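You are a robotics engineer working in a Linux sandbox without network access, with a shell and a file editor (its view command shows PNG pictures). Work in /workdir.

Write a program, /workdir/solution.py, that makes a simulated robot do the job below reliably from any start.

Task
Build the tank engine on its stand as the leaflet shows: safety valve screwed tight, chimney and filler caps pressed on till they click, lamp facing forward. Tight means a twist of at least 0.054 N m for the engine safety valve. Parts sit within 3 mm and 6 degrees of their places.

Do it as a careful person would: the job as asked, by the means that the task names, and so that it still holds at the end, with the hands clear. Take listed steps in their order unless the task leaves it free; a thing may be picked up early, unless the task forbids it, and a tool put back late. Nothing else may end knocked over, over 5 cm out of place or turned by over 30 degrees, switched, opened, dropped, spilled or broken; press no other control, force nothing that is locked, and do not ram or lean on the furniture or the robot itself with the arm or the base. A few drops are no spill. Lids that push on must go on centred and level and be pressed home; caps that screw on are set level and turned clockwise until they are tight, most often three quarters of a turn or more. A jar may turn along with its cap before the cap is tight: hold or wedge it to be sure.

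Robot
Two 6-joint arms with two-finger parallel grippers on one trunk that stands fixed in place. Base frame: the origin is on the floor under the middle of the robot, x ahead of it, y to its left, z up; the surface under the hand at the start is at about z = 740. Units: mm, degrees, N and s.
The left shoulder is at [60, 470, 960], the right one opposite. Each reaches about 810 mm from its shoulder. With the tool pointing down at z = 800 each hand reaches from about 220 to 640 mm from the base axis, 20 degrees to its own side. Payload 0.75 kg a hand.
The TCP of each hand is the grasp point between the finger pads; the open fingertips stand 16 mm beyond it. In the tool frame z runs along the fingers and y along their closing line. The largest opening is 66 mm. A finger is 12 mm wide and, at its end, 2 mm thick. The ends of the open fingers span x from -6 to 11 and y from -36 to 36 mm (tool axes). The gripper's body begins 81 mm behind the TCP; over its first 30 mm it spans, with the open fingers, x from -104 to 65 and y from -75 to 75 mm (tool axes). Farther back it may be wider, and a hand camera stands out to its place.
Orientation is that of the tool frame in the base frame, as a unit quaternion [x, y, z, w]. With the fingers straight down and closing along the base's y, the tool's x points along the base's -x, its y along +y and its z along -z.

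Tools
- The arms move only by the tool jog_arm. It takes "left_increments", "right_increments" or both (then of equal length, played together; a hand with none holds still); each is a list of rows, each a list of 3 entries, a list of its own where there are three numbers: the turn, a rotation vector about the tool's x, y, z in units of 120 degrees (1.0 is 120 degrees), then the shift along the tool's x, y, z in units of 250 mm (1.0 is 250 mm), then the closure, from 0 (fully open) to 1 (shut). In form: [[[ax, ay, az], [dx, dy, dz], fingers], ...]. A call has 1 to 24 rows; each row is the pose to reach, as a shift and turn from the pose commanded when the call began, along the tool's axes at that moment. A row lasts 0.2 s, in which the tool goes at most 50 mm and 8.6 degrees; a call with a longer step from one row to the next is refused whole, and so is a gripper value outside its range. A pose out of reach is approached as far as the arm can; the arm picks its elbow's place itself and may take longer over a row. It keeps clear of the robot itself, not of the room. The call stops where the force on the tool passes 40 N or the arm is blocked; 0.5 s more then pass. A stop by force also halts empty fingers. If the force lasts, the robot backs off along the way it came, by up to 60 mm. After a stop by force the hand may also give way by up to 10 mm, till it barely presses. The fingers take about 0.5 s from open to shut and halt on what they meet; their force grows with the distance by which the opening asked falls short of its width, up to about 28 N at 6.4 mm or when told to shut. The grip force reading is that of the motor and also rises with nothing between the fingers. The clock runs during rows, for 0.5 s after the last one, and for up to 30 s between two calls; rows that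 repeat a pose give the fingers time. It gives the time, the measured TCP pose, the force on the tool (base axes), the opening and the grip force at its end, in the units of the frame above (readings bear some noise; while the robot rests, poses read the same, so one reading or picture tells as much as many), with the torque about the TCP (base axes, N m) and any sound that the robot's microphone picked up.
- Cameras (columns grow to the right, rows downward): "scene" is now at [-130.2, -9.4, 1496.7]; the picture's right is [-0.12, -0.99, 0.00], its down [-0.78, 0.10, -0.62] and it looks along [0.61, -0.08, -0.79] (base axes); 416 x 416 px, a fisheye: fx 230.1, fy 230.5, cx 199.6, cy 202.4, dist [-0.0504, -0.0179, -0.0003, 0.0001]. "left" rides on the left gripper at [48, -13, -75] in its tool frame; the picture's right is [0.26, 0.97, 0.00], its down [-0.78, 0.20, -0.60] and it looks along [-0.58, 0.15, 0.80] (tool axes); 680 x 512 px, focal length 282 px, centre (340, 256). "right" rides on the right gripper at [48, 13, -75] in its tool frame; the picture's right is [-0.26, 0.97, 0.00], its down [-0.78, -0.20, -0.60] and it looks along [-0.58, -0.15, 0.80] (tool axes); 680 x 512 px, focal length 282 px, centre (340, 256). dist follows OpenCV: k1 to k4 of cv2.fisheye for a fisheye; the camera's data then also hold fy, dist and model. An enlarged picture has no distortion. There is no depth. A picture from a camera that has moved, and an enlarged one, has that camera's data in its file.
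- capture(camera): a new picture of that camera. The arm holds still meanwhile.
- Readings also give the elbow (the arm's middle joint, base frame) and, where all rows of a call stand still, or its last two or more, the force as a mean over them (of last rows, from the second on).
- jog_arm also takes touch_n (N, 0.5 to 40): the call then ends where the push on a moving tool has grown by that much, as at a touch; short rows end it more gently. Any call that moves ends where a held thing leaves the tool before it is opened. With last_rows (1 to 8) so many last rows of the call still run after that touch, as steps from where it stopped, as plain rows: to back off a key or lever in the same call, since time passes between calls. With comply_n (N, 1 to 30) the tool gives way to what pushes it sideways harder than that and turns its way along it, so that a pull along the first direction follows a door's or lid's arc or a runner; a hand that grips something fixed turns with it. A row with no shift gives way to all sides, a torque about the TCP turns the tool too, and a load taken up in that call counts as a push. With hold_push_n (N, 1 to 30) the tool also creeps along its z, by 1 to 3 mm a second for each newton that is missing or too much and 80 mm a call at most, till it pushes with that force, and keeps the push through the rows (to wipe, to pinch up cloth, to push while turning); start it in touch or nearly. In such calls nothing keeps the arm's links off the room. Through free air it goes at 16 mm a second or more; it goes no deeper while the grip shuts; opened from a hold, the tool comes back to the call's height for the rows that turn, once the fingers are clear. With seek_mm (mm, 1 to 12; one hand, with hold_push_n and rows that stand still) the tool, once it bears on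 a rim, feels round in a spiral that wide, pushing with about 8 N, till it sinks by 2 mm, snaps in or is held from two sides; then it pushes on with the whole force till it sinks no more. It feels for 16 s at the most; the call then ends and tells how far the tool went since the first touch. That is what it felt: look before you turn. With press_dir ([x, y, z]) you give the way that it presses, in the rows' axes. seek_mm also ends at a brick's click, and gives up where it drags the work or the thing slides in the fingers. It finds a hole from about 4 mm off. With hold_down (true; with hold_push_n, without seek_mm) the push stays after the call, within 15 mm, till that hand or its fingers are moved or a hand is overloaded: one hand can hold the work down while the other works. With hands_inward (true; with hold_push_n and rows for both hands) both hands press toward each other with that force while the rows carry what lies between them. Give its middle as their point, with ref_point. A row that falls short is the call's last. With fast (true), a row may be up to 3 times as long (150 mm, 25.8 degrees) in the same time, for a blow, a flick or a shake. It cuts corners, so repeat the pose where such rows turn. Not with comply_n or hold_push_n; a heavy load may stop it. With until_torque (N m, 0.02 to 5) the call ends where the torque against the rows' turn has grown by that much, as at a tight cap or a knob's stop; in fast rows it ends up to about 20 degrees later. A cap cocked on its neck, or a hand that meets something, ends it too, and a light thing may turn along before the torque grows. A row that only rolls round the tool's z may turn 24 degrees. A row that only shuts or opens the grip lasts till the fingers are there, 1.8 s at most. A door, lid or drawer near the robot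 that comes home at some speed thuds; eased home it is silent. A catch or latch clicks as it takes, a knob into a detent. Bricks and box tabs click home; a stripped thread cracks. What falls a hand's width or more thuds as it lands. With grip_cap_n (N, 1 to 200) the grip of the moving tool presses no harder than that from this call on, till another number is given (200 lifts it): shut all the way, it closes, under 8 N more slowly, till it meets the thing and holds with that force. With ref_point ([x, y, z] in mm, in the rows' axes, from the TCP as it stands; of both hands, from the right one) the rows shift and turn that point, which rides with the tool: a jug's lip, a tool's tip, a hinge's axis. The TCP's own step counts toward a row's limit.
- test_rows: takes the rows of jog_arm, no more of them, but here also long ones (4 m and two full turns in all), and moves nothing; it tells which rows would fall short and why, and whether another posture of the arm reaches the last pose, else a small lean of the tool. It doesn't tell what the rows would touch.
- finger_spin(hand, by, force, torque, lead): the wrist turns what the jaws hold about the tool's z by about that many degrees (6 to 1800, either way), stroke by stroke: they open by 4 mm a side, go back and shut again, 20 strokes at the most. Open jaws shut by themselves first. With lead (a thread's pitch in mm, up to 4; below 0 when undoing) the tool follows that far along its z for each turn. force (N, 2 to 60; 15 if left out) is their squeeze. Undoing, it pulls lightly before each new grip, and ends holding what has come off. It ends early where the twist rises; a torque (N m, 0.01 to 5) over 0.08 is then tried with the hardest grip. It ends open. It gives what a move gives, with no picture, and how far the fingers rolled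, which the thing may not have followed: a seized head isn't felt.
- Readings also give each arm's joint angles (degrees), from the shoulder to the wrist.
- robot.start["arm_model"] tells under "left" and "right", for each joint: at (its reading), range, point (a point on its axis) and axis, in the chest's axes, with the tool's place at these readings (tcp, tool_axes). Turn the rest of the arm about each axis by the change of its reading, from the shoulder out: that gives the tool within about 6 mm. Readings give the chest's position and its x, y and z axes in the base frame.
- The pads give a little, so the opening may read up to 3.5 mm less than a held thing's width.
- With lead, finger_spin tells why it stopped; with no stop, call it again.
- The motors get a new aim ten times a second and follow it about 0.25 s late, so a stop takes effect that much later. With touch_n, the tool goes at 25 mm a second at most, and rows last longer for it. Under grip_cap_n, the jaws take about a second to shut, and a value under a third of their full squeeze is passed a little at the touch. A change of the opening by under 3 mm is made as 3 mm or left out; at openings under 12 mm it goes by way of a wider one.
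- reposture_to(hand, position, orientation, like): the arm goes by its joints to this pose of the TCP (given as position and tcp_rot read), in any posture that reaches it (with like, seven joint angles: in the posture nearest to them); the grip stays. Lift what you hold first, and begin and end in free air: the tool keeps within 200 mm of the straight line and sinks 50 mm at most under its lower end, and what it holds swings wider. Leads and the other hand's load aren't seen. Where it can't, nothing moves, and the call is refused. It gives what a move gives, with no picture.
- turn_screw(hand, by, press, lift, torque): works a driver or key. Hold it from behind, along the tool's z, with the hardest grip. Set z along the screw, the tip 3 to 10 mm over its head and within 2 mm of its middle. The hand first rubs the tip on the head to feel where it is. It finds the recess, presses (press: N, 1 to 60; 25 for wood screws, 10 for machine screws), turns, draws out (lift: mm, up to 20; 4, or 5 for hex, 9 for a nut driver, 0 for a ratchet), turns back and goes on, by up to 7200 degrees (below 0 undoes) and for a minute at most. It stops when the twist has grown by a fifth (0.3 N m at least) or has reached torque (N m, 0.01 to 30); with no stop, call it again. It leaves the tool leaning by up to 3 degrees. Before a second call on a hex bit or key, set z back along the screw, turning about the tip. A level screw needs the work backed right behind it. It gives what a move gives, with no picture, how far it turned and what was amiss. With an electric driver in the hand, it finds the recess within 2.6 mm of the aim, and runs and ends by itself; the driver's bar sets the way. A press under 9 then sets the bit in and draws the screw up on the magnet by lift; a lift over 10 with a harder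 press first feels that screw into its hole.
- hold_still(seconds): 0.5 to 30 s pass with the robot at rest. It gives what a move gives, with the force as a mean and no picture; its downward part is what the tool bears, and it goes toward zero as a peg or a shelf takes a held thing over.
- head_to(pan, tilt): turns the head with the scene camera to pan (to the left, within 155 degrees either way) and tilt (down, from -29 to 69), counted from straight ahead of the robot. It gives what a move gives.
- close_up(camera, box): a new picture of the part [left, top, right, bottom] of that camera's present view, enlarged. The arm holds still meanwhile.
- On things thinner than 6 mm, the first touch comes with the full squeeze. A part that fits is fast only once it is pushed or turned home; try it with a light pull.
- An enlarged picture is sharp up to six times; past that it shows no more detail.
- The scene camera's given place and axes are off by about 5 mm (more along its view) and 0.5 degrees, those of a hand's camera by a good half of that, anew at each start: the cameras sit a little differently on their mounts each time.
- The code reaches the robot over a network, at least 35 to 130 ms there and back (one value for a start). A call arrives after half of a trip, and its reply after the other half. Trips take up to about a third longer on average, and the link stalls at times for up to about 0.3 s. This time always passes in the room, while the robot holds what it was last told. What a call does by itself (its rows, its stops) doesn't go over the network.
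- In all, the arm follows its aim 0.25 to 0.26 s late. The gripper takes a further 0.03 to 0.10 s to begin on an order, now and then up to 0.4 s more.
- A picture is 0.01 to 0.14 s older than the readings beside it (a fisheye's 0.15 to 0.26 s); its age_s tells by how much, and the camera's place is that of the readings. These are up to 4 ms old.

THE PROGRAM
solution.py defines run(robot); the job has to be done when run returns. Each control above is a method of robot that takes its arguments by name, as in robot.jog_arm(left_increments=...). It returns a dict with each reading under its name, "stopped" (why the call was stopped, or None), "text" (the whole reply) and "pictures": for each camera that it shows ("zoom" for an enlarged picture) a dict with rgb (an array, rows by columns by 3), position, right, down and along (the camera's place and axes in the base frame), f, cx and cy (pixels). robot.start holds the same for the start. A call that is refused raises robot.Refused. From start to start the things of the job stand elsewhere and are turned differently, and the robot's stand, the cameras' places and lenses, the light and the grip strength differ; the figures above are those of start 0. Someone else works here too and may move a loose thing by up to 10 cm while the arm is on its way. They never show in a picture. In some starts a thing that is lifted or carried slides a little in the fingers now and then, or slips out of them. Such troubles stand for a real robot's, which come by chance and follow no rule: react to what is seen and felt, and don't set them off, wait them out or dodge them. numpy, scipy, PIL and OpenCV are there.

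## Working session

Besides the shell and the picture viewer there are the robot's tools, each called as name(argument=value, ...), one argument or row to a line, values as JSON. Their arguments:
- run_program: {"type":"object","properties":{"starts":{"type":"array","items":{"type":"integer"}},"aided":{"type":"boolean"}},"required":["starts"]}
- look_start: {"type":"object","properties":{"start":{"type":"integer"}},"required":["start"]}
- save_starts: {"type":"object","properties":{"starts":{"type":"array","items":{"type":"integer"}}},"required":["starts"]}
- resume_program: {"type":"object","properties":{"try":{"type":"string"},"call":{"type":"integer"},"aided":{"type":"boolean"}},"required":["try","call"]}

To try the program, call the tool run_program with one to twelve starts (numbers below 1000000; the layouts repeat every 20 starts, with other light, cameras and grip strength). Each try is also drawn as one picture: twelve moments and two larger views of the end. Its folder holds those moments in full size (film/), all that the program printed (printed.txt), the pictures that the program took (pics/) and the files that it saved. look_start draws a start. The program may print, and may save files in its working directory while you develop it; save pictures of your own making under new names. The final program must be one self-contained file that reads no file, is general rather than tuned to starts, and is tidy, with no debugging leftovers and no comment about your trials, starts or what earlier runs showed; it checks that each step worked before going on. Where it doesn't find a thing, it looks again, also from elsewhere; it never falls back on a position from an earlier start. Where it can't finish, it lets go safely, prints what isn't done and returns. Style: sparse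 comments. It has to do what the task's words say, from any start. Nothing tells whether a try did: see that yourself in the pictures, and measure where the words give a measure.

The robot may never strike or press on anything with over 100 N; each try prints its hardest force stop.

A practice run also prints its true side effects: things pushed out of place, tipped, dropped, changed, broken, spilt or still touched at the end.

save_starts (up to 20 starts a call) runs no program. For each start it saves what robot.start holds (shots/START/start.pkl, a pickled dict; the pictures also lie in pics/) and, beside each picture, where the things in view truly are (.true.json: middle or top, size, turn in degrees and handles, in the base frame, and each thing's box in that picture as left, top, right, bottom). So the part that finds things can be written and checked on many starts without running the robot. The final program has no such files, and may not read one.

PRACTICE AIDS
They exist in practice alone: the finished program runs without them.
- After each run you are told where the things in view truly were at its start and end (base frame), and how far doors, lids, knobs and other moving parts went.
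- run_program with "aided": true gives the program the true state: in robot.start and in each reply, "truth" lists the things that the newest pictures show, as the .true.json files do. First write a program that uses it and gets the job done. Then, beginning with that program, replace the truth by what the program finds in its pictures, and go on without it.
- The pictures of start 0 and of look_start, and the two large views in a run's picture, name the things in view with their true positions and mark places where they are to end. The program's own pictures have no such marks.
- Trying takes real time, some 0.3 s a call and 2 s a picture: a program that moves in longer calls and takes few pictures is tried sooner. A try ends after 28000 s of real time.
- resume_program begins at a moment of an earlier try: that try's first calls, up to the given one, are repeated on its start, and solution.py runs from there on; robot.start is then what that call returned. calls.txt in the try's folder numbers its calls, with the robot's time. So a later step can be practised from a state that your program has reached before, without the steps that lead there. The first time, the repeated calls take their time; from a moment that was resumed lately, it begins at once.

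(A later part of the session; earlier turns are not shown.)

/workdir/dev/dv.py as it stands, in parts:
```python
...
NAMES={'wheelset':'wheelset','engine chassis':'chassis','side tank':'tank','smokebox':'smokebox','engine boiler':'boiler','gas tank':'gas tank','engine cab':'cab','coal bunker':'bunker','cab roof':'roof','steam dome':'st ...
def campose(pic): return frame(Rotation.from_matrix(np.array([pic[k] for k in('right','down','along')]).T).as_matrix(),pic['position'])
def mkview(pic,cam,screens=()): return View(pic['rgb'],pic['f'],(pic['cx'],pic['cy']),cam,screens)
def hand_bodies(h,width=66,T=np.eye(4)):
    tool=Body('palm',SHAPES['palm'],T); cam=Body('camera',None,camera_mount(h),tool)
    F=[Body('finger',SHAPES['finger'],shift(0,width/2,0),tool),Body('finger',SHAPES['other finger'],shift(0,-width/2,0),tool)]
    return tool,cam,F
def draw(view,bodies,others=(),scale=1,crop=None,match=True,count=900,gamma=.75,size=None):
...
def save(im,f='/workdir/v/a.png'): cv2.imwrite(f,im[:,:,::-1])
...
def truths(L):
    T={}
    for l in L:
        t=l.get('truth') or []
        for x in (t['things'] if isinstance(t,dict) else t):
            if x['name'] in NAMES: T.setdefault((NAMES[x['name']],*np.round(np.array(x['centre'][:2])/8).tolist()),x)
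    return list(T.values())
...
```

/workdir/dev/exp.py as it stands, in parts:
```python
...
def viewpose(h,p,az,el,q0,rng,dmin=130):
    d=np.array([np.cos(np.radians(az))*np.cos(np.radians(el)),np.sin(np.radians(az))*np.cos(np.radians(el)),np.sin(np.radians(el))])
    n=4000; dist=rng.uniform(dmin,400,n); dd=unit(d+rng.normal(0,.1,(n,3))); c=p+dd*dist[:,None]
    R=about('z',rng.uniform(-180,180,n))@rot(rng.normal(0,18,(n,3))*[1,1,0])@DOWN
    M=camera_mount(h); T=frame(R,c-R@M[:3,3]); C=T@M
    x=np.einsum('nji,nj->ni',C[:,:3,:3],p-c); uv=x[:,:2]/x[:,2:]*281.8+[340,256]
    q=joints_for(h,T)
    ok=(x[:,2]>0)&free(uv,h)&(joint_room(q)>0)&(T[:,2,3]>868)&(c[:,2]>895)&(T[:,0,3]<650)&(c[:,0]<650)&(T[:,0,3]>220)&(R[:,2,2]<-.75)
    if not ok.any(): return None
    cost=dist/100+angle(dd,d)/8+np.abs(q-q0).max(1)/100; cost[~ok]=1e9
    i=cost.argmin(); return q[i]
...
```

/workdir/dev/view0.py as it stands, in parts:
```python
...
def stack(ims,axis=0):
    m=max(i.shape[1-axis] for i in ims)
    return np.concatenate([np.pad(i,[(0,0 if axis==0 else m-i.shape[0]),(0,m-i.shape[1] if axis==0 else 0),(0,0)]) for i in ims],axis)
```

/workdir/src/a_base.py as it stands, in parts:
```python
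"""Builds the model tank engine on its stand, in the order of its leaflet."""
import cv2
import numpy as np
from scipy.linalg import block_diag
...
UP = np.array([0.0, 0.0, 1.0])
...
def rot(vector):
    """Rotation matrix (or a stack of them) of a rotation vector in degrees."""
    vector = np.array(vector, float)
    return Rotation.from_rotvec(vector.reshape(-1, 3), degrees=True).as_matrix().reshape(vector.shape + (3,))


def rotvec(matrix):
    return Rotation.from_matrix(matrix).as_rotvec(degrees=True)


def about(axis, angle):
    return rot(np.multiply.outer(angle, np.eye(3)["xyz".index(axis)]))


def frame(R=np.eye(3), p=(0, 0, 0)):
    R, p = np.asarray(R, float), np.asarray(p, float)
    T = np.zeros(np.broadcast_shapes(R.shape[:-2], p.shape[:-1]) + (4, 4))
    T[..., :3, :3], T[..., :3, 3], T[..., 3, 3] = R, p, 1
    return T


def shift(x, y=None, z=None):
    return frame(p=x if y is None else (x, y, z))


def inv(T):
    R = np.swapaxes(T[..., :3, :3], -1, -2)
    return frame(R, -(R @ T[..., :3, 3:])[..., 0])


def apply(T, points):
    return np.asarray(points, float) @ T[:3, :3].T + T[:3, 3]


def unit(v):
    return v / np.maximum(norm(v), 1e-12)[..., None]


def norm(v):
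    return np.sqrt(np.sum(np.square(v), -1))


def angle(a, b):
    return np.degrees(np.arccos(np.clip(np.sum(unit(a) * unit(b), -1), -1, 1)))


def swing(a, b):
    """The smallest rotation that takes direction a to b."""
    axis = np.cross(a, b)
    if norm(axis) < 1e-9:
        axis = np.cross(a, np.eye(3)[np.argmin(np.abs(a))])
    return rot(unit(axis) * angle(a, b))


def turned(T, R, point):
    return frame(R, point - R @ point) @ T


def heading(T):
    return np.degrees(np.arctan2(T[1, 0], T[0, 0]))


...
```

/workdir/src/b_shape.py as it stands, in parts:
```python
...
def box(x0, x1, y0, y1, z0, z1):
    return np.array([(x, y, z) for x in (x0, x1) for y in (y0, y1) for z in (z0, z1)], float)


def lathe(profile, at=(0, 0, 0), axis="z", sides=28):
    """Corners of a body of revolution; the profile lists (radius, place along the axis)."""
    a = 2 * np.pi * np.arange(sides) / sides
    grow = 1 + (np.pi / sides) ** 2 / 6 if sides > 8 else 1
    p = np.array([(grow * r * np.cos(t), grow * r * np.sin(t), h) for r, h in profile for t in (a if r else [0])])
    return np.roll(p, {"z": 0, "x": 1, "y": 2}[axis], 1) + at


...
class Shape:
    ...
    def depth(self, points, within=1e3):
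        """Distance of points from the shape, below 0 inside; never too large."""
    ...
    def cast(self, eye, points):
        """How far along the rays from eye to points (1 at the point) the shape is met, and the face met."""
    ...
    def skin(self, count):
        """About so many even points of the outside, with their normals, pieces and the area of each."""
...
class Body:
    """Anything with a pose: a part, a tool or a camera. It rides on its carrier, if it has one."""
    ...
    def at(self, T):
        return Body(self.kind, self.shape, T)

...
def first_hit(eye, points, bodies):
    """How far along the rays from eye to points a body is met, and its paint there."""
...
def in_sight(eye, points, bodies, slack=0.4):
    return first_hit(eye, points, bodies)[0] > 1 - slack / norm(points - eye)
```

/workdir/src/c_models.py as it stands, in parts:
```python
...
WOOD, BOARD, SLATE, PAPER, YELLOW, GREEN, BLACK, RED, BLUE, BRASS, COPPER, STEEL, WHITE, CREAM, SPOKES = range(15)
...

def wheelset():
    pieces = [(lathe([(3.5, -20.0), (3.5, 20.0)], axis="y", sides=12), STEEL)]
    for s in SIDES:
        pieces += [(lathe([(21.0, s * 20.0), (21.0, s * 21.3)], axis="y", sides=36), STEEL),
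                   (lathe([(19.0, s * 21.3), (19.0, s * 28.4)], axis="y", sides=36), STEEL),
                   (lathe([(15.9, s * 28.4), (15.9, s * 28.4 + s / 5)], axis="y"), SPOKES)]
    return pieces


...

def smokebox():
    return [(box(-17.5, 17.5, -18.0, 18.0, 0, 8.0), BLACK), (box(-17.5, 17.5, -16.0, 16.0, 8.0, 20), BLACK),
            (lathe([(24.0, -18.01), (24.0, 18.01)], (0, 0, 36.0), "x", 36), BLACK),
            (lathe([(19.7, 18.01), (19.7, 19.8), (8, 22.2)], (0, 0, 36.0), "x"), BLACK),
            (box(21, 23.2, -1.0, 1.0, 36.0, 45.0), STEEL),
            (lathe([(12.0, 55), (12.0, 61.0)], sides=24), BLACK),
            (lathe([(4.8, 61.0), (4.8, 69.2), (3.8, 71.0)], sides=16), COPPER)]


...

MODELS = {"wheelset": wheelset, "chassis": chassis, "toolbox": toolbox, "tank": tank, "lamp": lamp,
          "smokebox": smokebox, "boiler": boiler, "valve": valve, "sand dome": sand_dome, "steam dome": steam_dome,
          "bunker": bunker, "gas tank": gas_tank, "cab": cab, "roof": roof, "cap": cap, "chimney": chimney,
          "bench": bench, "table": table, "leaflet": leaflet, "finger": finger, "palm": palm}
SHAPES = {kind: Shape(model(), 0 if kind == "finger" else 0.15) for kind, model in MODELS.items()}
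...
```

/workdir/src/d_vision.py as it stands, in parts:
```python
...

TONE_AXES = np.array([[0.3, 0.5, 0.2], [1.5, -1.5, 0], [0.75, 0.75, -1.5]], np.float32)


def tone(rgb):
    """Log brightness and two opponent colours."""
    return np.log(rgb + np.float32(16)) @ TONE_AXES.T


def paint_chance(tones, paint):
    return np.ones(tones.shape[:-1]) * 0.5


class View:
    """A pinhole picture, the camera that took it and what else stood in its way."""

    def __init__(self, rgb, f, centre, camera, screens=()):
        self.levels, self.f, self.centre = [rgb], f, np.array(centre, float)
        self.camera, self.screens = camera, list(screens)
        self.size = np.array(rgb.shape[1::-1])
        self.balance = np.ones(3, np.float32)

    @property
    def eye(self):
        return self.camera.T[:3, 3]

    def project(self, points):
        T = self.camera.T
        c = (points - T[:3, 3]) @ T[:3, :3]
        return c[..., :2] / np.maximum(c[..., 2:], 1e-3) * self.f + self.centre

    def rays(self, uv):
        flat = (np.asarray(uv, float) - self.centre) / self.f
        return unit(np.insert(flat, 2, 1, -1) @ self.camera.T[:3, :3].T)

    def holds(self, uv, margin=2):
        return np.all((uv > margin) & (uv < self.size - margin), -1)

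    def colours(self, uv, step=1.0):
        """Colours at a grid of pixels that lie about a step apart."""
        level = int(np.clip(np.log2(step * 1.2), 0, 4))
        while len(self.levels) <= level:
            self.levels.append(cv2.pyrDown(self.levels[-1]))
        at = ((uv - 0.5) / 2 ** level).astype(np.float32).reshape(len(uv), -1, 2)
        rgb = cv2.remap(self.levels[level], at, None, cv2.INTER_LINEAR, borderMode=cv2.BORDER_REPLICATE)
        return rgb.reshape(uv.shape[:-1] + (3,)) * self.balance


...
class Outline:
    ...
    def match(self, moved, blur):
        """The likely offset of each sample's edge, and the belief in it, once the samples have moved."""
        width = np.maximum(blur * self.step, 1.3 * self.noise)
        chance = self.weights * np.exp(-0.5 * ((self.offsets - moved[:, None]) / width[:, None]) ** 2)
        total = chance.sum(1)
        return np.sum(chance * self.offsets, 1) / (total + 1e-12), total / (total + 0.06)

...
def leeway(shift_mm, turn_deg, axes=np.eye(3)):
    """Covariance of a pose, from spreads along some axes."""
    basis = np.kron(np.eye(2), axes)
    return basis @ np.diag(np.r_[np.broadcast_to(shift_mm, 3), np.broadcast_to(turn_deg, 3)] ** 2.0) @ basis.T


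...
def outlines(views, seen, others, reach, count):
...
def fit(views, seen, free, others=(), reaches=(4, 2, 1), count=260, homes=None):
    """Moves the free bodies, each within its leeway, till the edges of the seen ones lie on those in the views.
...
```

```bash
cd /workdir && python3 - <<'E'
s=open('src/d_vision.py').read()
a=s.index('TONE_AXES ='); b=s.index('class View:')
s=s[:a]+'''TONE_AXES = np.array([[0.3, 0.5, 0.2], [1.5, -1.5, 0], [0.75, 0.75, -1.5]], np.float32)
BOARD_RGB, TABLE_RGB = np.float32([150, 156, 138]), np.float32([208, 178, 127])
# Each paint is a mixture of Gaussians in tone: weight, mean and the lower triangle of the covariance's root.
PAINTS = {
'''+open('/tmp/gmm.txt').read()+'''}


def tone(rgb):
    """Log brightness and two opponent colours."""
    return np.log(rgb + np.float32(16)) @ TONE_AXES.T


def paint_table():
    """For each paint and each of 64^3 colours, how well they agree, from 0 to 1."""
    tones = tone(np.indices((64, 64, 64), np.float32).reshape(3, -1).T * 4 + 2)
    density = np.zeros((len(PAINTS), len(tones)), np.float32)
    for paint, mixture in PAINTS.items():
        for weight, *numbers in mixture:
            root = np.zeros((3, 3))
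            root[np.tril_indices(3)] = numbers[3:]
            far = np.sum(((tones - numbers[:3]) @ np.linalg.inv(root).T) ** 2, 1)
            density[paint] += weight / np.linalg.det(root) * (1 + far / 12) ** -7.5
    density /= density + 0.08 * density.max(0) + 1
    return density


PAINT_TABLE = paint_table()


def shade(rgb):
    r, g, b = np.moveaxis(np.minimum(rgb, 255).astype(np.int32) >> 2, -1, 0)
    return r << 12 | g << 6 | b


def paint_chance(rgb, paint):
    return np.where(paint < 0, 0.5, PAINT_TABLE[paint, shade(rgb)])


'''+s[b:]
s=s.replace("        self.balance = np.ones(3, np.float32)\n","").replace("* self.balance","* self.camera.balance")
s=s.replace("class View:",'''class Camera(Body):
    def __init__(self, local, carrier=None):
        super().__init__("camera", None, local, carrier)
        self.balance = np.ones(3, np.float32)


class View:''')
s+='''

def evidence(views, body, others):
    """How much speaks for a body at its pose, how well it matches (0 to 1) and how much of it is in sight."""
    points, normals, piece, area = body.shape.skin(1500)
    points, normals, paints = apply(body.T, points), normals @ body.T[:3, :3].T, body.shape.paints[piece]
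    total, painted, edged, share = 0.0, np.zeros(2), np.zeros(2), 0.0
    for view in views:
        screens = [b for b in (*others, *view.screens) if b is not body]
        facing = np.sum(normals * unit(view.eye - points), 1)
        i = np.flatnonzero(facing > 0.15)
        i = i[in_sight(view.eye, points[i], [body])]
        hit, behind = first_hit(view.eye, points[i], screens)
        uv = view.project(points[i])
        weight = facing[i] * area * (hit > 1 - 1.5 / norm(points[i] - view.eye)) * view.holds(uv)
        share = max(share, weight.sum() / (facing[i].sum() * area + 1e-9))
        if weight.sum() == 0:
            continue
        rgb = view.colours(uv[:, None])[:, 0]
        own = paint_chance(rgb, paints[i])
        rare = (np.bincount(paints[i], facing[i]) / facing[i].sum() + 0.03)[paints[i]] ** -0.5
        total += weight * rare @ (own - 0.5 * paint_chance(rgb, behind) - 0.35) / 3
        painted += weight @ own, weight.sum()
        for line in outlines([view], [body], screens, 1.2, 300):
            belief = line.match(np.zeros(len(line.points)), 1.0)[1]
            total += line.spacing @ (belief - 0.4)
            edged += line.spacing @ belief, line.spacing.sum()
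    return Evidence(total, np.sqrt(painted[0] * edged[0] / (painted[1] * edged[1] + 1e-9)), share)
'''
open('src/d_vision.py','w').write(s)
s=open('src/d_vision.py').read().replace('def evidence(','Evidence = namedtuple("Evidence", "total match share")\n\n\ndef evidence('); open('src/d_vision.py','w').write(s)
s=open('src/a_base.py').read().replace('import cv2\n','from collections import namedtuple\nfrom functools import cache\n\nimport cv2\n'); open('src/a_base.py','w').write(s)
E
sed -i "s/Body('camera',None,/Camera(/g" dev/*.py
cat > src/e_search.py <<'E'
from d_vision import *


# ---------------------------------------------------------------- searching pictures for parts

RANDOM = np.random.default_rng(1)
HALF_TURN = about("z", 180)


def sphere(count):
    k = np.arange(count) + 0.5
    z = 1 - 2 * k / count
    return np.stack([np.sqrt(1 - z * z) * np.cos(2.399963 * k), np.sqrt(1 - z * z) * np.sin(2.399963 * k), z], 1)


SIGHTS = sphere(90)


@cache
def hull_corners(shape):
    return shape.corners[ConvexHull(shape.corners).vertices]


@cache
def centre_of_mass(shape):
    points = shape.low + (shape.high - shape.low) * RANDOM.random((20000, 3))
    return points[shape.depth(points, 1) < 0].mean(0)


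@cache
def rests(shape):
    """Turns in which a shape can lie on a level top, and the height of its middle then."""
    hull = ConvexHull(shape.corners)
    normals, drop = hull.equations[:, :3], -hull.equations[:, :3] @ centre_of_mass(shape) - hull.equations[:, 3]
    feet = centre_of_mass(shape) + normals * drop[:, None]
    downs = [-UP]
    for down in normals[(feet @ normals.T + hull.equations[:, 3]).max(1) < 0.05]:
        if angle(np.array(downs), down).min() > 9:
            downs.append(down)
    turns = np.array([swing(down, -UP) for down in downs])
    return turns, -(turns[:, 2] @ (hull_corners(shape) - shape.middle).T).min(1)


@cache
def faces_in_sight(shape, count=64):
    """From each of the SIGHTS, an even choice of the points that show, with area vectors and paints."""
    points, normals, piece, area = shape.skin(900)
    order = np.argsort(shape.paints[piece], kind="stable")
    found = []
    for sight in SIGHTS:
        i = order[normals[order] @ sight > 0.1]
        i = i[shape.cast(sight * 2e3, points[i])[0] > 0.9995]
        sums = np.cumsum(normals[i] @ sight)
        i = i[np.searchsorted(sums, (np.arange(count) + 0.5) / count * sums[-1])]
        vectors = normals[i] / (normals[i] @ sight)[:, None] * sums[-1] * area / count
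        found.append((points[i] - shape.middle - 0.3 * normals[i], vectors, shape.paints[piece[i]]))
    points, vectors, paints = zip(*found)
    return np.float32(points), np.float32(vectors), np.array(paints)


class Canvas:
    """A view as a raster that tells how deep the known things lie and how well they explain its colours."""

    def __init__(self, view, bodies, step):
        self.view, self.step = view, step
        width, height = (view.size / step).astype(int)
        self.uv = (np.stack(np.meshgrid(np.arange(width), np.arange(height)), -1).astype(np.float32) + 0.5) * step
        self.shades = shade(view.colours(self.uv, step * 0.8))
        self.depth = np.full((height, width), 1e4, np.float32)
        self.known = np.full((height, width), 0.7, np.float32)
        for body in (*bodies, *view.screens):
            self.add(body)

    def add(self, body):
        view = self.view
        uv = view.project(apply(body.T, hull_corners(body.shape))) / self.step
        (left, top), (right, bottom) = np.clip([uv.min(0) - 2, uv.max(0) + 3], 0, self.depth.shape[::-1]).astype(int)
        for row in range(top, bottom if right > left else top, 64):
            band = np.s_[row:min(row + 64, bottom), left:right]
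            rays = view.rays(self.uv[band])
            hit, paint = (x.reshape(rays.shape[:2]) for x in first_hit(view.eye, view.eye + rays.reshape(-1, 3), [body]))
            nearer = hit < self.depth[band]
            known = np.where(nearer, np.maximum(PAINT_TABLE[paint, self.shades[band]], 0.6 * (body.kind in KIT)), 0)
            self.depth[band] = np.minimum(self.depth[band], hit)
            rim = cv2.dilate(known.astype(np.float32), np.ones((3, 3), np.uint8))
            self.known[band] = np.where(nearer, known, np.maximum(self.known[band], rim))

    def score(self, shape, R, middles):
        """For many poses of a shape: the area that it newly explains, less the area that it gets wrong."""
        T = self.view.camera.T
        sights = np.einsum("nji,nj->ni", R, unit(T[:3, 3] - middles))
        points, vectors, paints = (x[np.argmax(sights @ SIGHTS.T, 1)] for x in faces_in_sight(shape))
        c = points @ np.float32(np.swapaxes(R, 1, 2) @ T[:3, :3]) + np.float32((middles - T[:3, 3]) @ T[:3, :3])[:, None]
        u, v = ((c[..., k] / c[..., 2] * (self.view.f / self.step) + self.view.centre[k] / self.step).astype(int)
                for k in range(2))
        height, width = self.depth.shape
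        cell = np.clip(v, 0, height - 1) * width + np.clip(u, 0, width - 1)
        shown = (u >= 0) & (u < width) & (v >= 0) & (v < height) & (self.depth.ravel()[cell] > norm(c) - 12)
        gain = PAINT_TABLE[paints, self.shades.ravel()[cell]] - self.known.ravel()[cell] - 0.15
        return np.sum(np.where(shown, gain, -0.05) * np.maximum(vectors @ np.float32(sights)[..., None], 0)[..., 0], 1)

    def seeds(self, shape, level, allowed, count):
        """Places at a level where most of a shape's colours are unexplained."""
        view = self.view
        share = np.bincount(faces_in_sight(shape)[2].ravel()) / faces_in_sight(shape)[2].size
        gain = np.maximum(PAINT_TABLE[np.flatnonzero(share > 0.08)].max(0)[self.shades] - self.known, 0) ** 2
        size = max(shape.radius * view.f / self.step / np.median(self.depth[self.depth < 1e4]), 3)
        gain = cv2.blur(cv2.blur(gain, (int(size), int(size))), (int(size), int(size)))
        peaks = np.argwhere((gain == cv2.dilate(gain, np.ones((int(size),) * 2, np.uint8))) & (gain > 0.01))
        peaks = peaks[np.argsort(-gain[tuple(peaks.T)])]
        rays = view.rays(self.uv[tuple(peaks.T)])
        places = view.eye + rays * ((level - view.eye[2]) / np.minimum(rays[:, 2], -1e-3))[:, None]
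        return places[allowed(places)][:count]

    def poses_near(self, shape, seed, level, count=3000):
        """The best poses, in different turns, of a shape that lies near the ray through a seed."""
        turns, heights = rests(shape)
        k = RANDOM.integers(len(turns), size=count) * (RANDOM.random(count) < 0.65)
        R = about("z", RANDOM.uniform(0, 360, count)) @ turns[k]
        R[::10] = Rotation.random(len(R[::10]), random_state=RANDOM).as_matrix()
        ray = unit(seed - self.view.eye)
        middles = seed + ray * ((level + heights[k] - seed[2]) / ray[2])[:, None]
        middles[:, :2] += RANDOM.normal(0, 0.22 * shape.radius, (count, 2))
        best = self.distinct(R, self.score(shape, R, middles), 24, 25)
        R, middles = R[best], middles[best]
        for spread in (1, 0.7, 0.5, 0.35, 0.2):
            noise = RANDOM.normal(0, spread, (len(R), 40, 6)) * (np.arange(40) > 0)[:, None]
            R = rot(noise[..., :3] * [6, 6, 16]) @ R[:, None]
            middles = middles[:, None] + noise[..., 3:] * np.array([0.13, 0.13, 0]) * shape.radius
            scores = self.score(shape, R.reshape(-1, 3, 3), middles.reshape(-1, 3)).reshape(len(R), -1)
            best = np.arange(len(R)), scores.argmax(1)
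            R, middles, scores = R[best], middles[best], scores[best]
        return [(scores[i], frame(R[i], middles[i] - R[i] @ shape.middle)) for i in np.argsort(-scores)]

    @staticmethod
    def distinct(R, scores, count, apart):
        order, chosen = np.argsort(-scores)[:600], []
        while len(order) and len(chosen) < count:
            chosen.append(order[0])
            order = order[np.sum(R[order] * R[order[0]], (1, 2)) < 1 + 2 * np.cos(np.radians(apart))]
        return chosen


def gap_below(body, grounds):
    """How far a body stands off what it could lie on."""
    points = apply(body.T, np.vstack([body.shape.skin(1500)[0], hull_corners(body.shape)]))
    return min(ground.shape.depth(apply(inv(ground.T), points), 60).min() for ground in grounds)


def set_down(body, eye, grounds):
    """Slides a body along the line of sight till it touches the ground."""
    ray = unit(body.middle - eye)
    for _ in range(4):
        body.T = shift(ray * np.clip(gap_below(body, grounds) / -ray[2], -25, 25)) @ body.T


def alike(kind, A, B, distance, turn):
    """Whether two poses of a part are near each other, but for its symmetry."""
    middle = SHAPES[kind].middle
    return norm(apply(A, middle) - apply(B, middle)) < distance and norm(misturn(kind, A, B)) < turn


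def misturn(kind, A, B):
    """The least turn from pose A to one that looks like B."""
    return rotvec(nearest_twin(kind, B, A)[:3, :3] @ A[:3, :3].T)


def nearest_twin(kind, T, near):
    """Of the poses of a part that its symmetry makes the same as T, the one most like near."""
    twins = T @ symmetries(kind, 360)
    return twins[np.argmax(np.sum(twins[:, :3, :3] * near[:3, :3], (1, 2)))]


@cache
def symmetries(kind, steps):
    spins = np.arange(steps) * 360 / steps
    if kind == "wheelset":
        return frame(np.vstack([about("y", spins), HALF_TURN @ about("y", spins)]))
    return frame(about("z", spins if kind in ROUND else [0, 180] if kind in TWO_WAY else [0]))


def look_alikes(body):
    """Other turns of a part about its middle that have nearly the same outline."""
    turns = [HALF_TURN, about("x", 180), about("y", 180)]
    if body.kind in ("lamp", "smokebox", "boiler", "toolbox"):
        axis = "z" if body.kind in ("lamp", "smokebox") else "x"
        turns += [about(axis, a) for a in ((45, 90, 135, 225, 270, 315) if body.kind == "lamp" else (90, 270))]
    poses = [body.T]
    for R in turns:
        T = body.T @ turned(np.eye(4), R, body.shape.middle * [body.kind != "lamp", 1, 1])
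        if not any(alike(body.kind, T, other, 5, 10) for other in poses):
            poses.append(T)
    return poses[1:]


def polish(view, body, others, grounds):
    for reaches in ((0.07 * body.shape.radius + 2.5, 2.5), (2, 1.2)):
        set_down(body, view.eye, grounds)
        across = swing(UP, unit(body.middle - view.eye))
        fit([view], [body], {body: leeway([4, 4, 1], 6, across)}, others, reaches, 120)
    return evidence([view], body, others), body


def search(canvas, kind, others, grounds, allowed, seeds=5):
    """The likeliest place of a part in a picture, with the evidence for it."""
    shape, level = SHAPES[kind], grounds[0].T[2, 3] - 4
    poses = [pose for seed in canvas.seeds(shape, level + 0.4 * min(shape.high - shape.low), allowed, seeds)
             for pose in canvas.poses_near(shape, seed, level)]
    poses.sort(key=lambda pose: -pose[0])
    tried, found = [], []
    for score, T in poses:
        if len(tried) < 8 and score > 0.5 * max(poses[0][0], 0) and not any(alike(kind, T, t, 10, 25) for t in tried):
            tried.append(T)
            found.append(polish(canvas.view, Body(kind, shape, T), others, grounds))
    if not found:
        return Evidence(0, 0, 0), None
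    best = max(found, key=lambda f: f[0].total)
    found = [best] + [polish(canvas.view, best[1].at(T), others, grounds) for T in look_alikes(best[1])]
    return max(found, key=lambda f: f[0].total)


def mosaic(tiles, camera, f, low, high):
    """Enlarged pictures of one camera, joined on the part of its image plane from low to high."""
    size = np.ceil((high - low) * f).astype(int)
    rgb, best = np.empty((size[1], size[0], 3), np.uint8), np.zeros(size[::-1], np.uint8)
    rgb[:] = TABLE_RGB
    whole = View(rgb, f, -low * f, camera)
    for tile in tiles:
        corners = np.array([(0, 0), (1, 0), (1, 1), (0, 1)]) * tile.size
        H = cv2.getPerspectiveTransform(np.float32(corners - 0.5), np.float32(whole.project(whole.eye + tile.rays(corners)) - 0.5))
        inside = np.minimum.outer(*[np.minimum(np.arange(n), np.arange(n)[::-1]) for n in tile.size[::-1]])
        inside = cv2.warpPerspective(np.uint8(np.minimum(inside, 255)), H, size)
        better = inside > np.maximum(best, 1)
        rgb[better], best[better] = cv2.warpPerspective(tile.levels[0], H, size, flags=cv2.INTER_CUBIC)[better], inside[better]
    return whole
E
cat >> src/c_models.py <<'E'

# Large and telling parts come first: what they explain can't be taken for a small one.
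KIT = {"chassis": 1, "cab": 1, "boiler": 1, "tank": 2, "roof": 1, "smokebox": 1, "bunker": 1, "gas tank": 1, "wheelset": 2,
       "chimney": 1, "steam dome": 1, "toolbox": 1, "sand dome": 1, "valve": 1, "lamp": 1, "cap": 2}
ROUND = ("gas tank", "chimney", "steam dome", "sand dome", "valve", "cap")
TWO_WAY = ("toolbox", "bunker", "cab", "roof")
E
cat > /tmp/t.py <<'E'
import sys; sys.path.insert(0,'/workdir/dev')
t=__import__('time').time
t0=t()
from dv import *
from e_search import *
print(t()-t0)
for k in KIT:
    t0=t(); R,h=rests(SHAPES[k]); faces_in_sight(SHAPES[k]); print(k,len(R),sorted(set(angle(R[:,:,2],UP).round().astype(int).tolist())),centre_of_mass(SHAPES[k]),'%.2f'%(t()-t0))
E
python3 /tmp/t.py
```

```text
0.9379870891571045
chassis 10 [0, 84, 88, 89, 90, 180] [10.11 -0.86 -9.58] 0.15
cab 6 [0, 89, 90, 180] [ 0.47 -0.66 36.48] 0.09
boiler 12 [0, 72, 77, 79, 85, 90, 115, 116, 171] [-1.18  0.   33.67] 0.07
tank 6 [0, 90, 176] [ 0.02 -0.05 14.5 ] 0.03
roof 6 [0, 90, 150, 180] [ 0.13 -0.16  7.97] 0.03
smokebox 7 [0, 80, 90, 142, 180] [ 0.9  -0.21 31.03] 0.05
bunker 8 [0, 90, 124, 180] [ 0.1  -0.11 18.97] 0.02
gas tank 30 [0, 90, 180] [-0.04 -0.08 21.02] 0.04
wheelset 37 [0, 15, 25, 35, 45, 55, 65, 75, 85, 90, 95, 105, 115, 125, 135, 145, 155, 165, 175] [-0.15  0.15  0.32] 0.06
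chimney 30 [0, 92, 180] [-0.08  0.06 24.16] 0.04
steam dome 74 [0, 93, 130, 155, 171] [ 0.05 -0.1  11.97] 0.06
toolbox 6 [0, 88, 180] [0.02 0.02 8.8 ] 0.02
sand dome 64 [0, 93, 133, 167] [-0.02 -0.04  9.06] 0.05
valve 14 [0, 90, 180] [ 0.02 -0.04 10.78] 0.04
lamp 22 [0, 78, 79, 90, 116, 180] [ 0.39  0.01 11.17] 0.04
cap 26 [0, 90, 180] [-0.03 -0.01  6.06] 0.03
```

```bash
cd /workdir && cat >> src/e_search.py <<'E'


def find_bench(view, level):
    """The board with its stand; the camera's colours and its tilt are set by them."""
    camera = view.camera
    grid = np.stack(np.meshgrid(np.arange(150, 950, 4.0), np.arange(-800, 800, 4.0), level, indexing="ij"), -1)[:, :, 0]
    uv = view.project(grid)
    rgb = view.colours(uv, 4)
    tones = tone(rgb)
    wood = view.holds(uv) & (np.abs(tones[..., 1] - 0.24) < 0.2) & (np.abs(tones[..., 2] - 0.58) < 0.25) & (tones[..., 0] > 4.6)
    if wood.sum() < 500:
        return None
    camera.balance *= TABLE_RGB / np.median(rgb[wood], 0)
    shades = shade(view.colours(uv, 4))
    board, slate = (np.float32(PAINT_TABLE[paint][shades] * view.holds(uv)) for paint in (BOARD, SLATE))
    points, normals, piece, _ = SHAPES["bench"].skin(3000)
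    points, piece = points[normals[:, 2] > 0.9], piece[normals[:, 2] > 0.9]
    found = []
    for yaw in (*range(75, 106, 3), *range(255, 286, 3)):
        cells = np.round((points @ about("z", yaw).T)[:, :2] / 4).astype(int) + 110
        total = 0
        for chance, paint, weight in ((board, BOARD, 1), (slate, SLATE, 3)):
            kernel = np.zeros((221, 221), np.float32)
            np.add.at(kernel, tuple(cells[SHAPES["bench"].paints[piece] == paint].T), weight)
            total = total + cv2.filter2D(chance, -1, kernel, borderType=cv2.BORDER_CONSTANT)
        found.append((total.max(), frame(about("z", yaw), grid.reshape(-1, 3)[total.argmax()])))
    bench = Body("bench", SHAPES["bench"], max(found, key=lambda f: f[0])[1])
    fit([view], [bench], {bench: leeway([20, 20, 0.01], [0.01, 0.01, 3])}, reaches=(25, 12), count=400)
    fit([view], [bench], {bench: leeway([20, 20, 2], [0.01, 0.01, 1]), camera: leeway(5, 0.5)},
        reaches=(8, 4, 2, 1, 1), count=900)
    balance_by_board(view, bench, [])
    return bench if evidence([view], bench, []).match > 0.5 else None


def balance_by_board(view, bench, others):
    points, _, piece, _ = bench.shape.skin(3000)
    points = apply(bench.T, points[(piece == 0) & (points[:, 2] > -0.1)])
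    uv = view.project(points)
    uv = uv[view.holds(uv) & in_sight(view.eye, points, [bench, *others, *view.screens])]
    if len(uv) > 30:
        view.camera.balance *= BOARD_RGB / np.median(view.colours(uv[:, None], 3)[:, 0], 0)


def find_leaflet(canvas, bench):
    shape, count = SHAPES["leaflet"], 6000
    T = bench.T @ frame(about("z", RANDOM.normal(-90, 10, count)), RANDOM.normal([0, -210, -9], [60, 40, 0], (count, 3)))
    best = np.argsort(-canvas.score(shape, T[:, :3, :3], T[:, :3, :3] @ shape.middle + T[:, :3, 3]))[:6]
    found = [Body("leaflet", shape, pose) for pose in T[best]]
    for leaflet in found:
        fit([canvas.view], [leaflet], {leaflet: leeway([20, 20, 0.01], [0.01, 0.01, 5])}, reaches=(30, 15, 6, 3))
    return max(found, key=lambda leaflet: evidence([canvas.view], leaflet, [bench]).total)
E
cat > dev/det.py <<'E'
import sys; sys.path.insert(0,'/workdir/dev')
from reg import *
from e_search import *
def survey(s):
    log=sorted(glob.glob(f'/workdir/runs/01[012]_start{s}/log.pkl'))[-1]; L=pickle.load(open(log,'rb')); T=truths(L); t0=time.process_time()
    cam=Camera(campose(L[0]['pic'])); tiles=[mkview(l['pic'],cam) for l in L if l['tag']=='tile']
    v=mosaic(tiles,cam,1200,np.array([-.95,-.36]),np.array([.85,.38]))
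    bench=find_bench(v,749); table=Body('table',SHAPES['table'],bench.T); grounds=[bench,table]
    c=Canvas(v,grounds,2); leaf=find_leaflet(c,bench); c.add(leaf); others=grounds+[leaf]; t1=time.process_time()
    def allowed(p):
        b=apply(inv(bench.T),p); return (abs(b[:,0])<630)&(b[:,1]<250)&(b[:,1]>-400)
    out=[]
    for k,n in KIT.items():
        for _ in range(n):
            e,b=search(c,k,others,grounds,allowed)
            if b is not None and e.match>.55 and e.total>0: others.append(b); c.add(b)
            out.append((k,e,b))
    return v,bench,others,out,T,(t1-t0,time.process_time()-t1)
if __name__=='__main__':
  ims=[]
  for s in map(int,sys.argv[1:]):
    v,bench,others,out,T,dt=survey(s); msg=''; x0=np.array([round(bench.T[0,3]/10)*10,0,0]); ms=[]
    d=np.median([np.array(x['centre'])-b.middle for k,e,b in out if b for x in T if NAMES[x['name']]==k and norm(np.array(x['centre'])-b.middle)<25],0)
    for k,e,b in out:
        X=[x for x in T if NAMES[x['name']]==k]; tag='%s(%.0f %.2f %.2f)'%(k,*e)
        if b not in others: msg+=' MISS:'+tag; continue
        ms.append(e.match)
        if not X: msg+=' ?'+tag; continue
        x=min(X,key=lambda x:norm(b.middle+d-x['centre'])); err=norm(b.middle+d-x['centre']); tilt=angle(b.T[:3,2],UP)
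        dy=(heading(b.T)-x['yaw'])%360-180; dy=0 if k in ROUND or x['tilt']>30 else (dy+90)%180-90 if k in TWO_WAY+('wheelset',) else dy
        if err>4 or (k!='wheelset' and abs(tilt-x['tilt'])>10) or abs(dy)>10: msg+=' BAD:%s d%.0f t%.0f/%.0f y%.0f'%(tag,err,tilt,x['tilt'],dy)
    print(s,bench.T[:3,3].round(1),'t %.1f %.1f'%dt,'min %.2f'%min(ms),msg,flush=True)
    ims.append(draw(v,others[:1]+others[2:],count=500)[:,250:1950])
  if len(ims)<3: save(np.vstack(ims))
E
python3 dev/det.py 0 18
```

```text
0 [ 537.7 -182.1  747.9] t 1.3 9.5 min 0.67  MISS:smokebox(434 0.50 1.00) BAD:bunker(357 0.67 1.00) d8 t105/90 y0 BAD:toolbox(115 0.72 1.00) d586 t61/0 y-44 BAD:lamp(106 0.85 1.00) d2 t1/0 y23
18 [ 487.1 -140.6  747.5] t 1.2 7.9 min 0.71  BAD:cab(1471 0.74 1.00) d6 t1/0 y-4 BAD:boiler(1086 0.73 1.00) d5 t6/6 y-0 BAD:roof(952 0.85 1.00) d5 t0/0 y-1 BAD:smokebox(487 0.80 0.75) d5 t0/0 y-1 BAD:gas tank(239 0.89 1.00) d12 t80/0 y0 BAD:wheelset(296 0.71 1.00) d5 t16/17 y4 BAD:steam dome(170 0.89 1.00) d4 t2/0 y0
```

View /workdir/v/a.png

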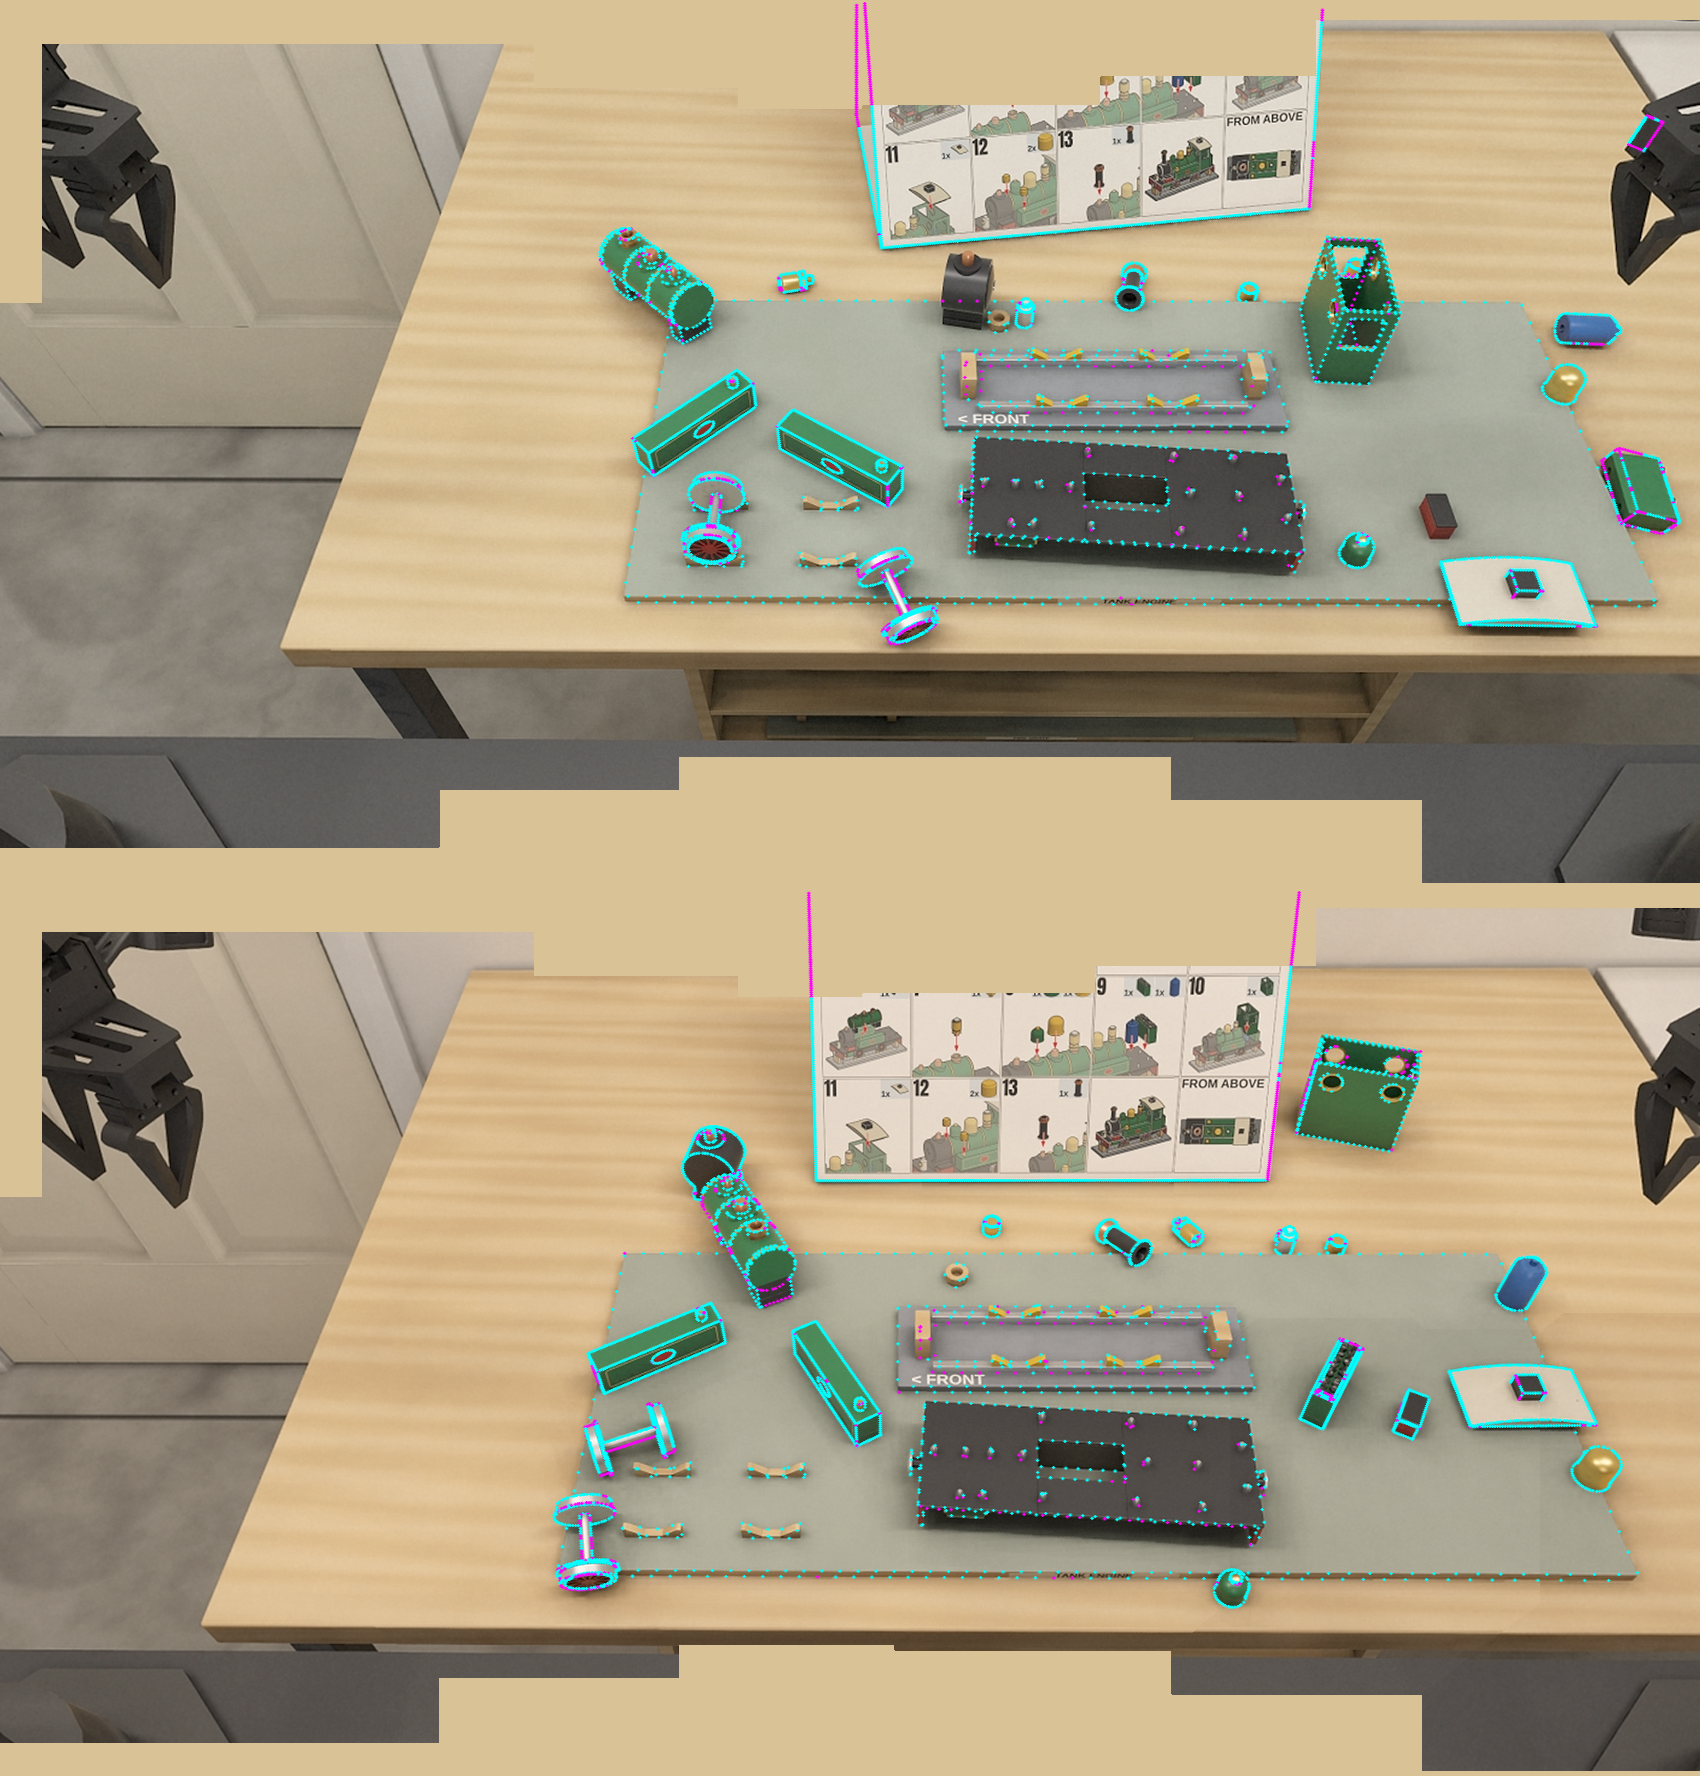

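```bash
cd /workdir && python3 - <<'E'
s=open('src/c_models.py').read()
s=s.replace('''MODELS = {''','''def shroud():
    """More than all that a hand may hide."""
    return [(np.vstack([box(-20, 25, -50, 50, 30, 30), box(-45, 85, -95, 95, -150, -60)]), BLACK),
            (box(-130, 50, -50, 50, -250, -80), BLACK)]


def limb():
    return [(lathe([(50, -45), (50, LINK + 45)], sides=8), BLACK)]


MODELS = {''').replace('"palm": palm}','"palm": palm,\n          "shroud": shroud, "limb": limb}')
open('src/c_models.py','w').write(s)
s=open('src/e_search.py').read()
s=s.replace('''            known = np.where(nearer, np.maximum(PAINT_TABLE[paint, self.shades[band]], 0.6 * (body.kind in KIT)), 0)
''','''            least = 1 if body in view.screens else 0.6 * (body.kind in KIT)
            known = np.maximum(PAINT_TABLE[paint, self.shades[band]], least) * nearer
''')
open('src/e_search.py','w').write(s)
s=open('dev/det.py').read()
s=s.replace("    bench=find_bench","    r=L[0]['r']; v.screens=[Body('shroud',SHAPES['shroud'],frame(Rotation.from_quat(r[h+'_tcp_rot']).as_matrix(),r[h+'_position'])) for h in HANDS]\n    bench=find_bench")
s=s.replace("""    d=np.median([np.array(x['centre'])-b.middle for k,e,b in out if b for x in T if NAMES[x['name']]==k and norm(np.array(x['centre'])-b.middle)<25],0)
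""","""    W=frame(about('z',90),[round((bench.T[0,3]-30)/50)*50+30,round((bench.T[1,3]-20)/50)*50+20,749])@inv(bench.T)
""").replace("b.middle+d-x","apply(W,b.middle)-x").replace("heading(b.T)","heading(W@b.T)").replace("print(s,bench.T[:3,3].round(1),","print(s,")
open('dev/det.py','w').write(s)
E
python3 dev/det.py 0 1 2 3 4 5 6 7 8 9 > /tmp/a.txt & python3 dev/det.py 10 11 12 13 14 15 16 17 18 19 > /tmp/b.txt; wait; cat /tmp/a.txt /tmp/b.txt
```

```text
0 t 1.3 10.1 min 0.64  BAD:bunker(337 0.64 1.00) d24 t103/90 y0 BAD:gas tank(153 0.74 0.89) d6 t83/90 y0 BAD:steam dome(173 0.84 1.00) d2 t83/0 y0 BAD:lamp(107 0.84 1.00) d1 t1/0 y36
1 t 1.3 8.9 min 0.73  BAD:wheelset(472 0.73 1.00) d1 t116/13 y23 BAD:chimney(265 0.85 1.00) d5 t88/87 y0 BAD:steam dome(164 0.81 1.00) d1 t92/0 y0
2 t 1.2 9.3 min 0.62  BAD:steam dome(174 0.89 1.00) d5 t17/23 y0 BAD:lamp(61 0.62 1.00) d341 t94/0 y39 BAD:cap(99 0.83 1.00) d426 t3/0 y0
3 t 1.4 8.7 min 0.73  MISS:steam dome(3 0.48 1.00) MISS:sand dome(0 0.00 0.00) MISS:cap(0 0.00 0.00)
4 t 1.4 9.5 min 0.57  BAD:smokebox(546 0.81 1.00) d2 t93/77 y0 BAD:gas tank(238 0.88 1.00) d14 t82/0 y0 MISS:wheelset(-72 0.35 1.00) BAD:chimney(248 0.76 1.00) d11 t87/87 y0 BAD:steam dome(170 0.82 1.00) d1 t91/0 y0 BAD:lamp(50 0.57 1.00) d292 t162/90 y0 ?cap(101 0.87 1.00) ?cap(86 0.78 1.00)
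5 t 1.4 9.3 min 0.70  BAD:gas tank(227 0.87 1.00) d12 t79/0 y0 MISS:wheelset(4 0.39 1.00) MISS:valve(2 0.38 1.00) BAD:lamp(77 0.70 1.00) d257 t115/0 y117 BAD:cap(100 0.87 1.00) d107 t3/0 y0
6 t 1.4 9.4 min 0.56  MISS:bunker(229 0.55 1.00) BAD:gas tank(227 0.88 1.00) d16 t91/0 y0 BAD:lamp(62 0.66 1.00) d491 t52/0 y-105 BAD:cap(36 0.56 1.00) d211 t52/0 y0
7 t 1.4 8.9 min 0.58  BAD:chassis(3109 0.58 1.00) d16 t25/0 y175 BAD:steam dome(163 0.82 1.00) d2 t93/0 y0
8 t 1.3 8.5 min 0.62  BAD:chassis(3179 0.62 1.00) d27 t19/0 y-177 BAD:wheelset(480 0.75 1.00) d1 t92/0 y-29 BAD:chimney(255 0.83 1.00) d5 t90/87 y0 BAD:valve(94 0.68 1.00) d9 t2/0 y0 BAD:lamp(105 0.85 1.00) d2 t1/0 y26 BAD:cap(101 0.88 1.00) d302 t2/0 y0
9 t 1.2 8.3 min 0.62  BAD:wheelset(256 0.75 1.00) d1 t58/13 y18 BAD:chimney(235 0.82 1.00) d8 t87/87 y0 BAD:steam dome(165 0.82 1.00) d2 t94/0 y0
10 t 1.4 9.9 min 0.57  BAD:chassis(2997 0.57 1.00) d22 t21/0 y173 BAD:steam dome(171 0.82 1.00) d1 t92/0 y0 BAD:valve(62 0.73 1.00) d80 t143/90 y0 BAD:lamp(103 0.82 1.00) d2 t0/0 y59 MISS:cap(14 0.40 0.61)
11 t 1.3 8.9 min 0.72  BAD:steam dome(168 0.83 1.00) d1 t103/0 y0 BAD:lamp(38 0.75 0.59) d342 t90/0 y13 ?cap(99 0.84 1.00) ?cap(92 0.81 1.00)
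12 t 1.3 8.8 min 0.70  BAD:tank(795 0.87 1.00) d6 t1/0 y0 BAD:chimney(206 0.71 1.00) d5 t87/87 y0 BAD:steam dome(169 0.82 1.00) d1 t103/0 y0 BAD:lamp(105 0.84 0.99) d2 t0/0 y-32 BAD:cap(100 0.85 1.00) d380 t4/0 y0
13 t 1.4 9.3 min 0.68  MISS:cab(101 0.46 1.00) BAD:boiler(1316 0.75 1.00) d8 t6/6 y0 BAD:wheelset(514 0.76 1.00) d4 t109/13 y32 BAD:steam dome(140 0.80 1.00) d4 t154/23 y0 BAD:valve(106 0.78 1.00) d7 t102/103 y0 BAD:cap(52 0.68 1.00) d140 t39/0 y0
14 t 1.4 8.6 min 0.63  BAD:chimney(230 0.79 1.00) d18 t85/87 y0 BAD:steam dome(165 0.81 1.00) d5 t95/23 y0 BAD:lamp(64 0.63 1.00) d10 t18/90 y0 MISS:cap(0 0.00 0.00)
15 t 1.4 9.6 min 0.61  BAD:smokebox(591 0.78 0.97) d13 t1/0 y0 BAD:wheelset(556 0.77 1.00) d1 t124/13 y17 MISS:wheelset(-26 0.41 1.00) BAD:lamp(55 0.61 0.94) d306 t122/0 y97 BAD:cap(100 0.87 1.00) d318 t2/0 y0
16 t 1.4 8.9 min 0.68  BAD:chassis(3238 0.68 1.00) d13 t23/0 y-1 BAD:gas tank(238 0.89 1.00) d13 t82/0 y0 BAD:chimney(214 0.78 1.00) d4 t88/87 y0 BAD:steam dome(162 0.81 1.00) d2 t97/0 y0 BAD:lamp(96 0.82 1.00) d1 t1/0 y-44
17 t 1.3 9.3 min 0.60  MISS:bunker(159 0.49 1.00) MISS:wheelset(7 0.40 1.00) BAD:chimney(182 0.76 0.76) d4 t89/87 y0 BAD:lamp(58 0.60 1.00) d248 t126/0 y-80 BAD:cap(55 0.67 0.91) d83 t8/0 y0
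18 t 1.4 8.5 min 0.70  BAD:steam dome(169 0.82 1.00) d1 t91/0 y0
19 t 1.3 8.2 min 0.71  BAD:bunker(331 0.73 1.00) d5 t1/0 y0 BAD:steam dome(176 0.84 1.00) d1 t97/0 y0 BAD:cap(101 0.85 1.00) d38 t3/0 y0
```

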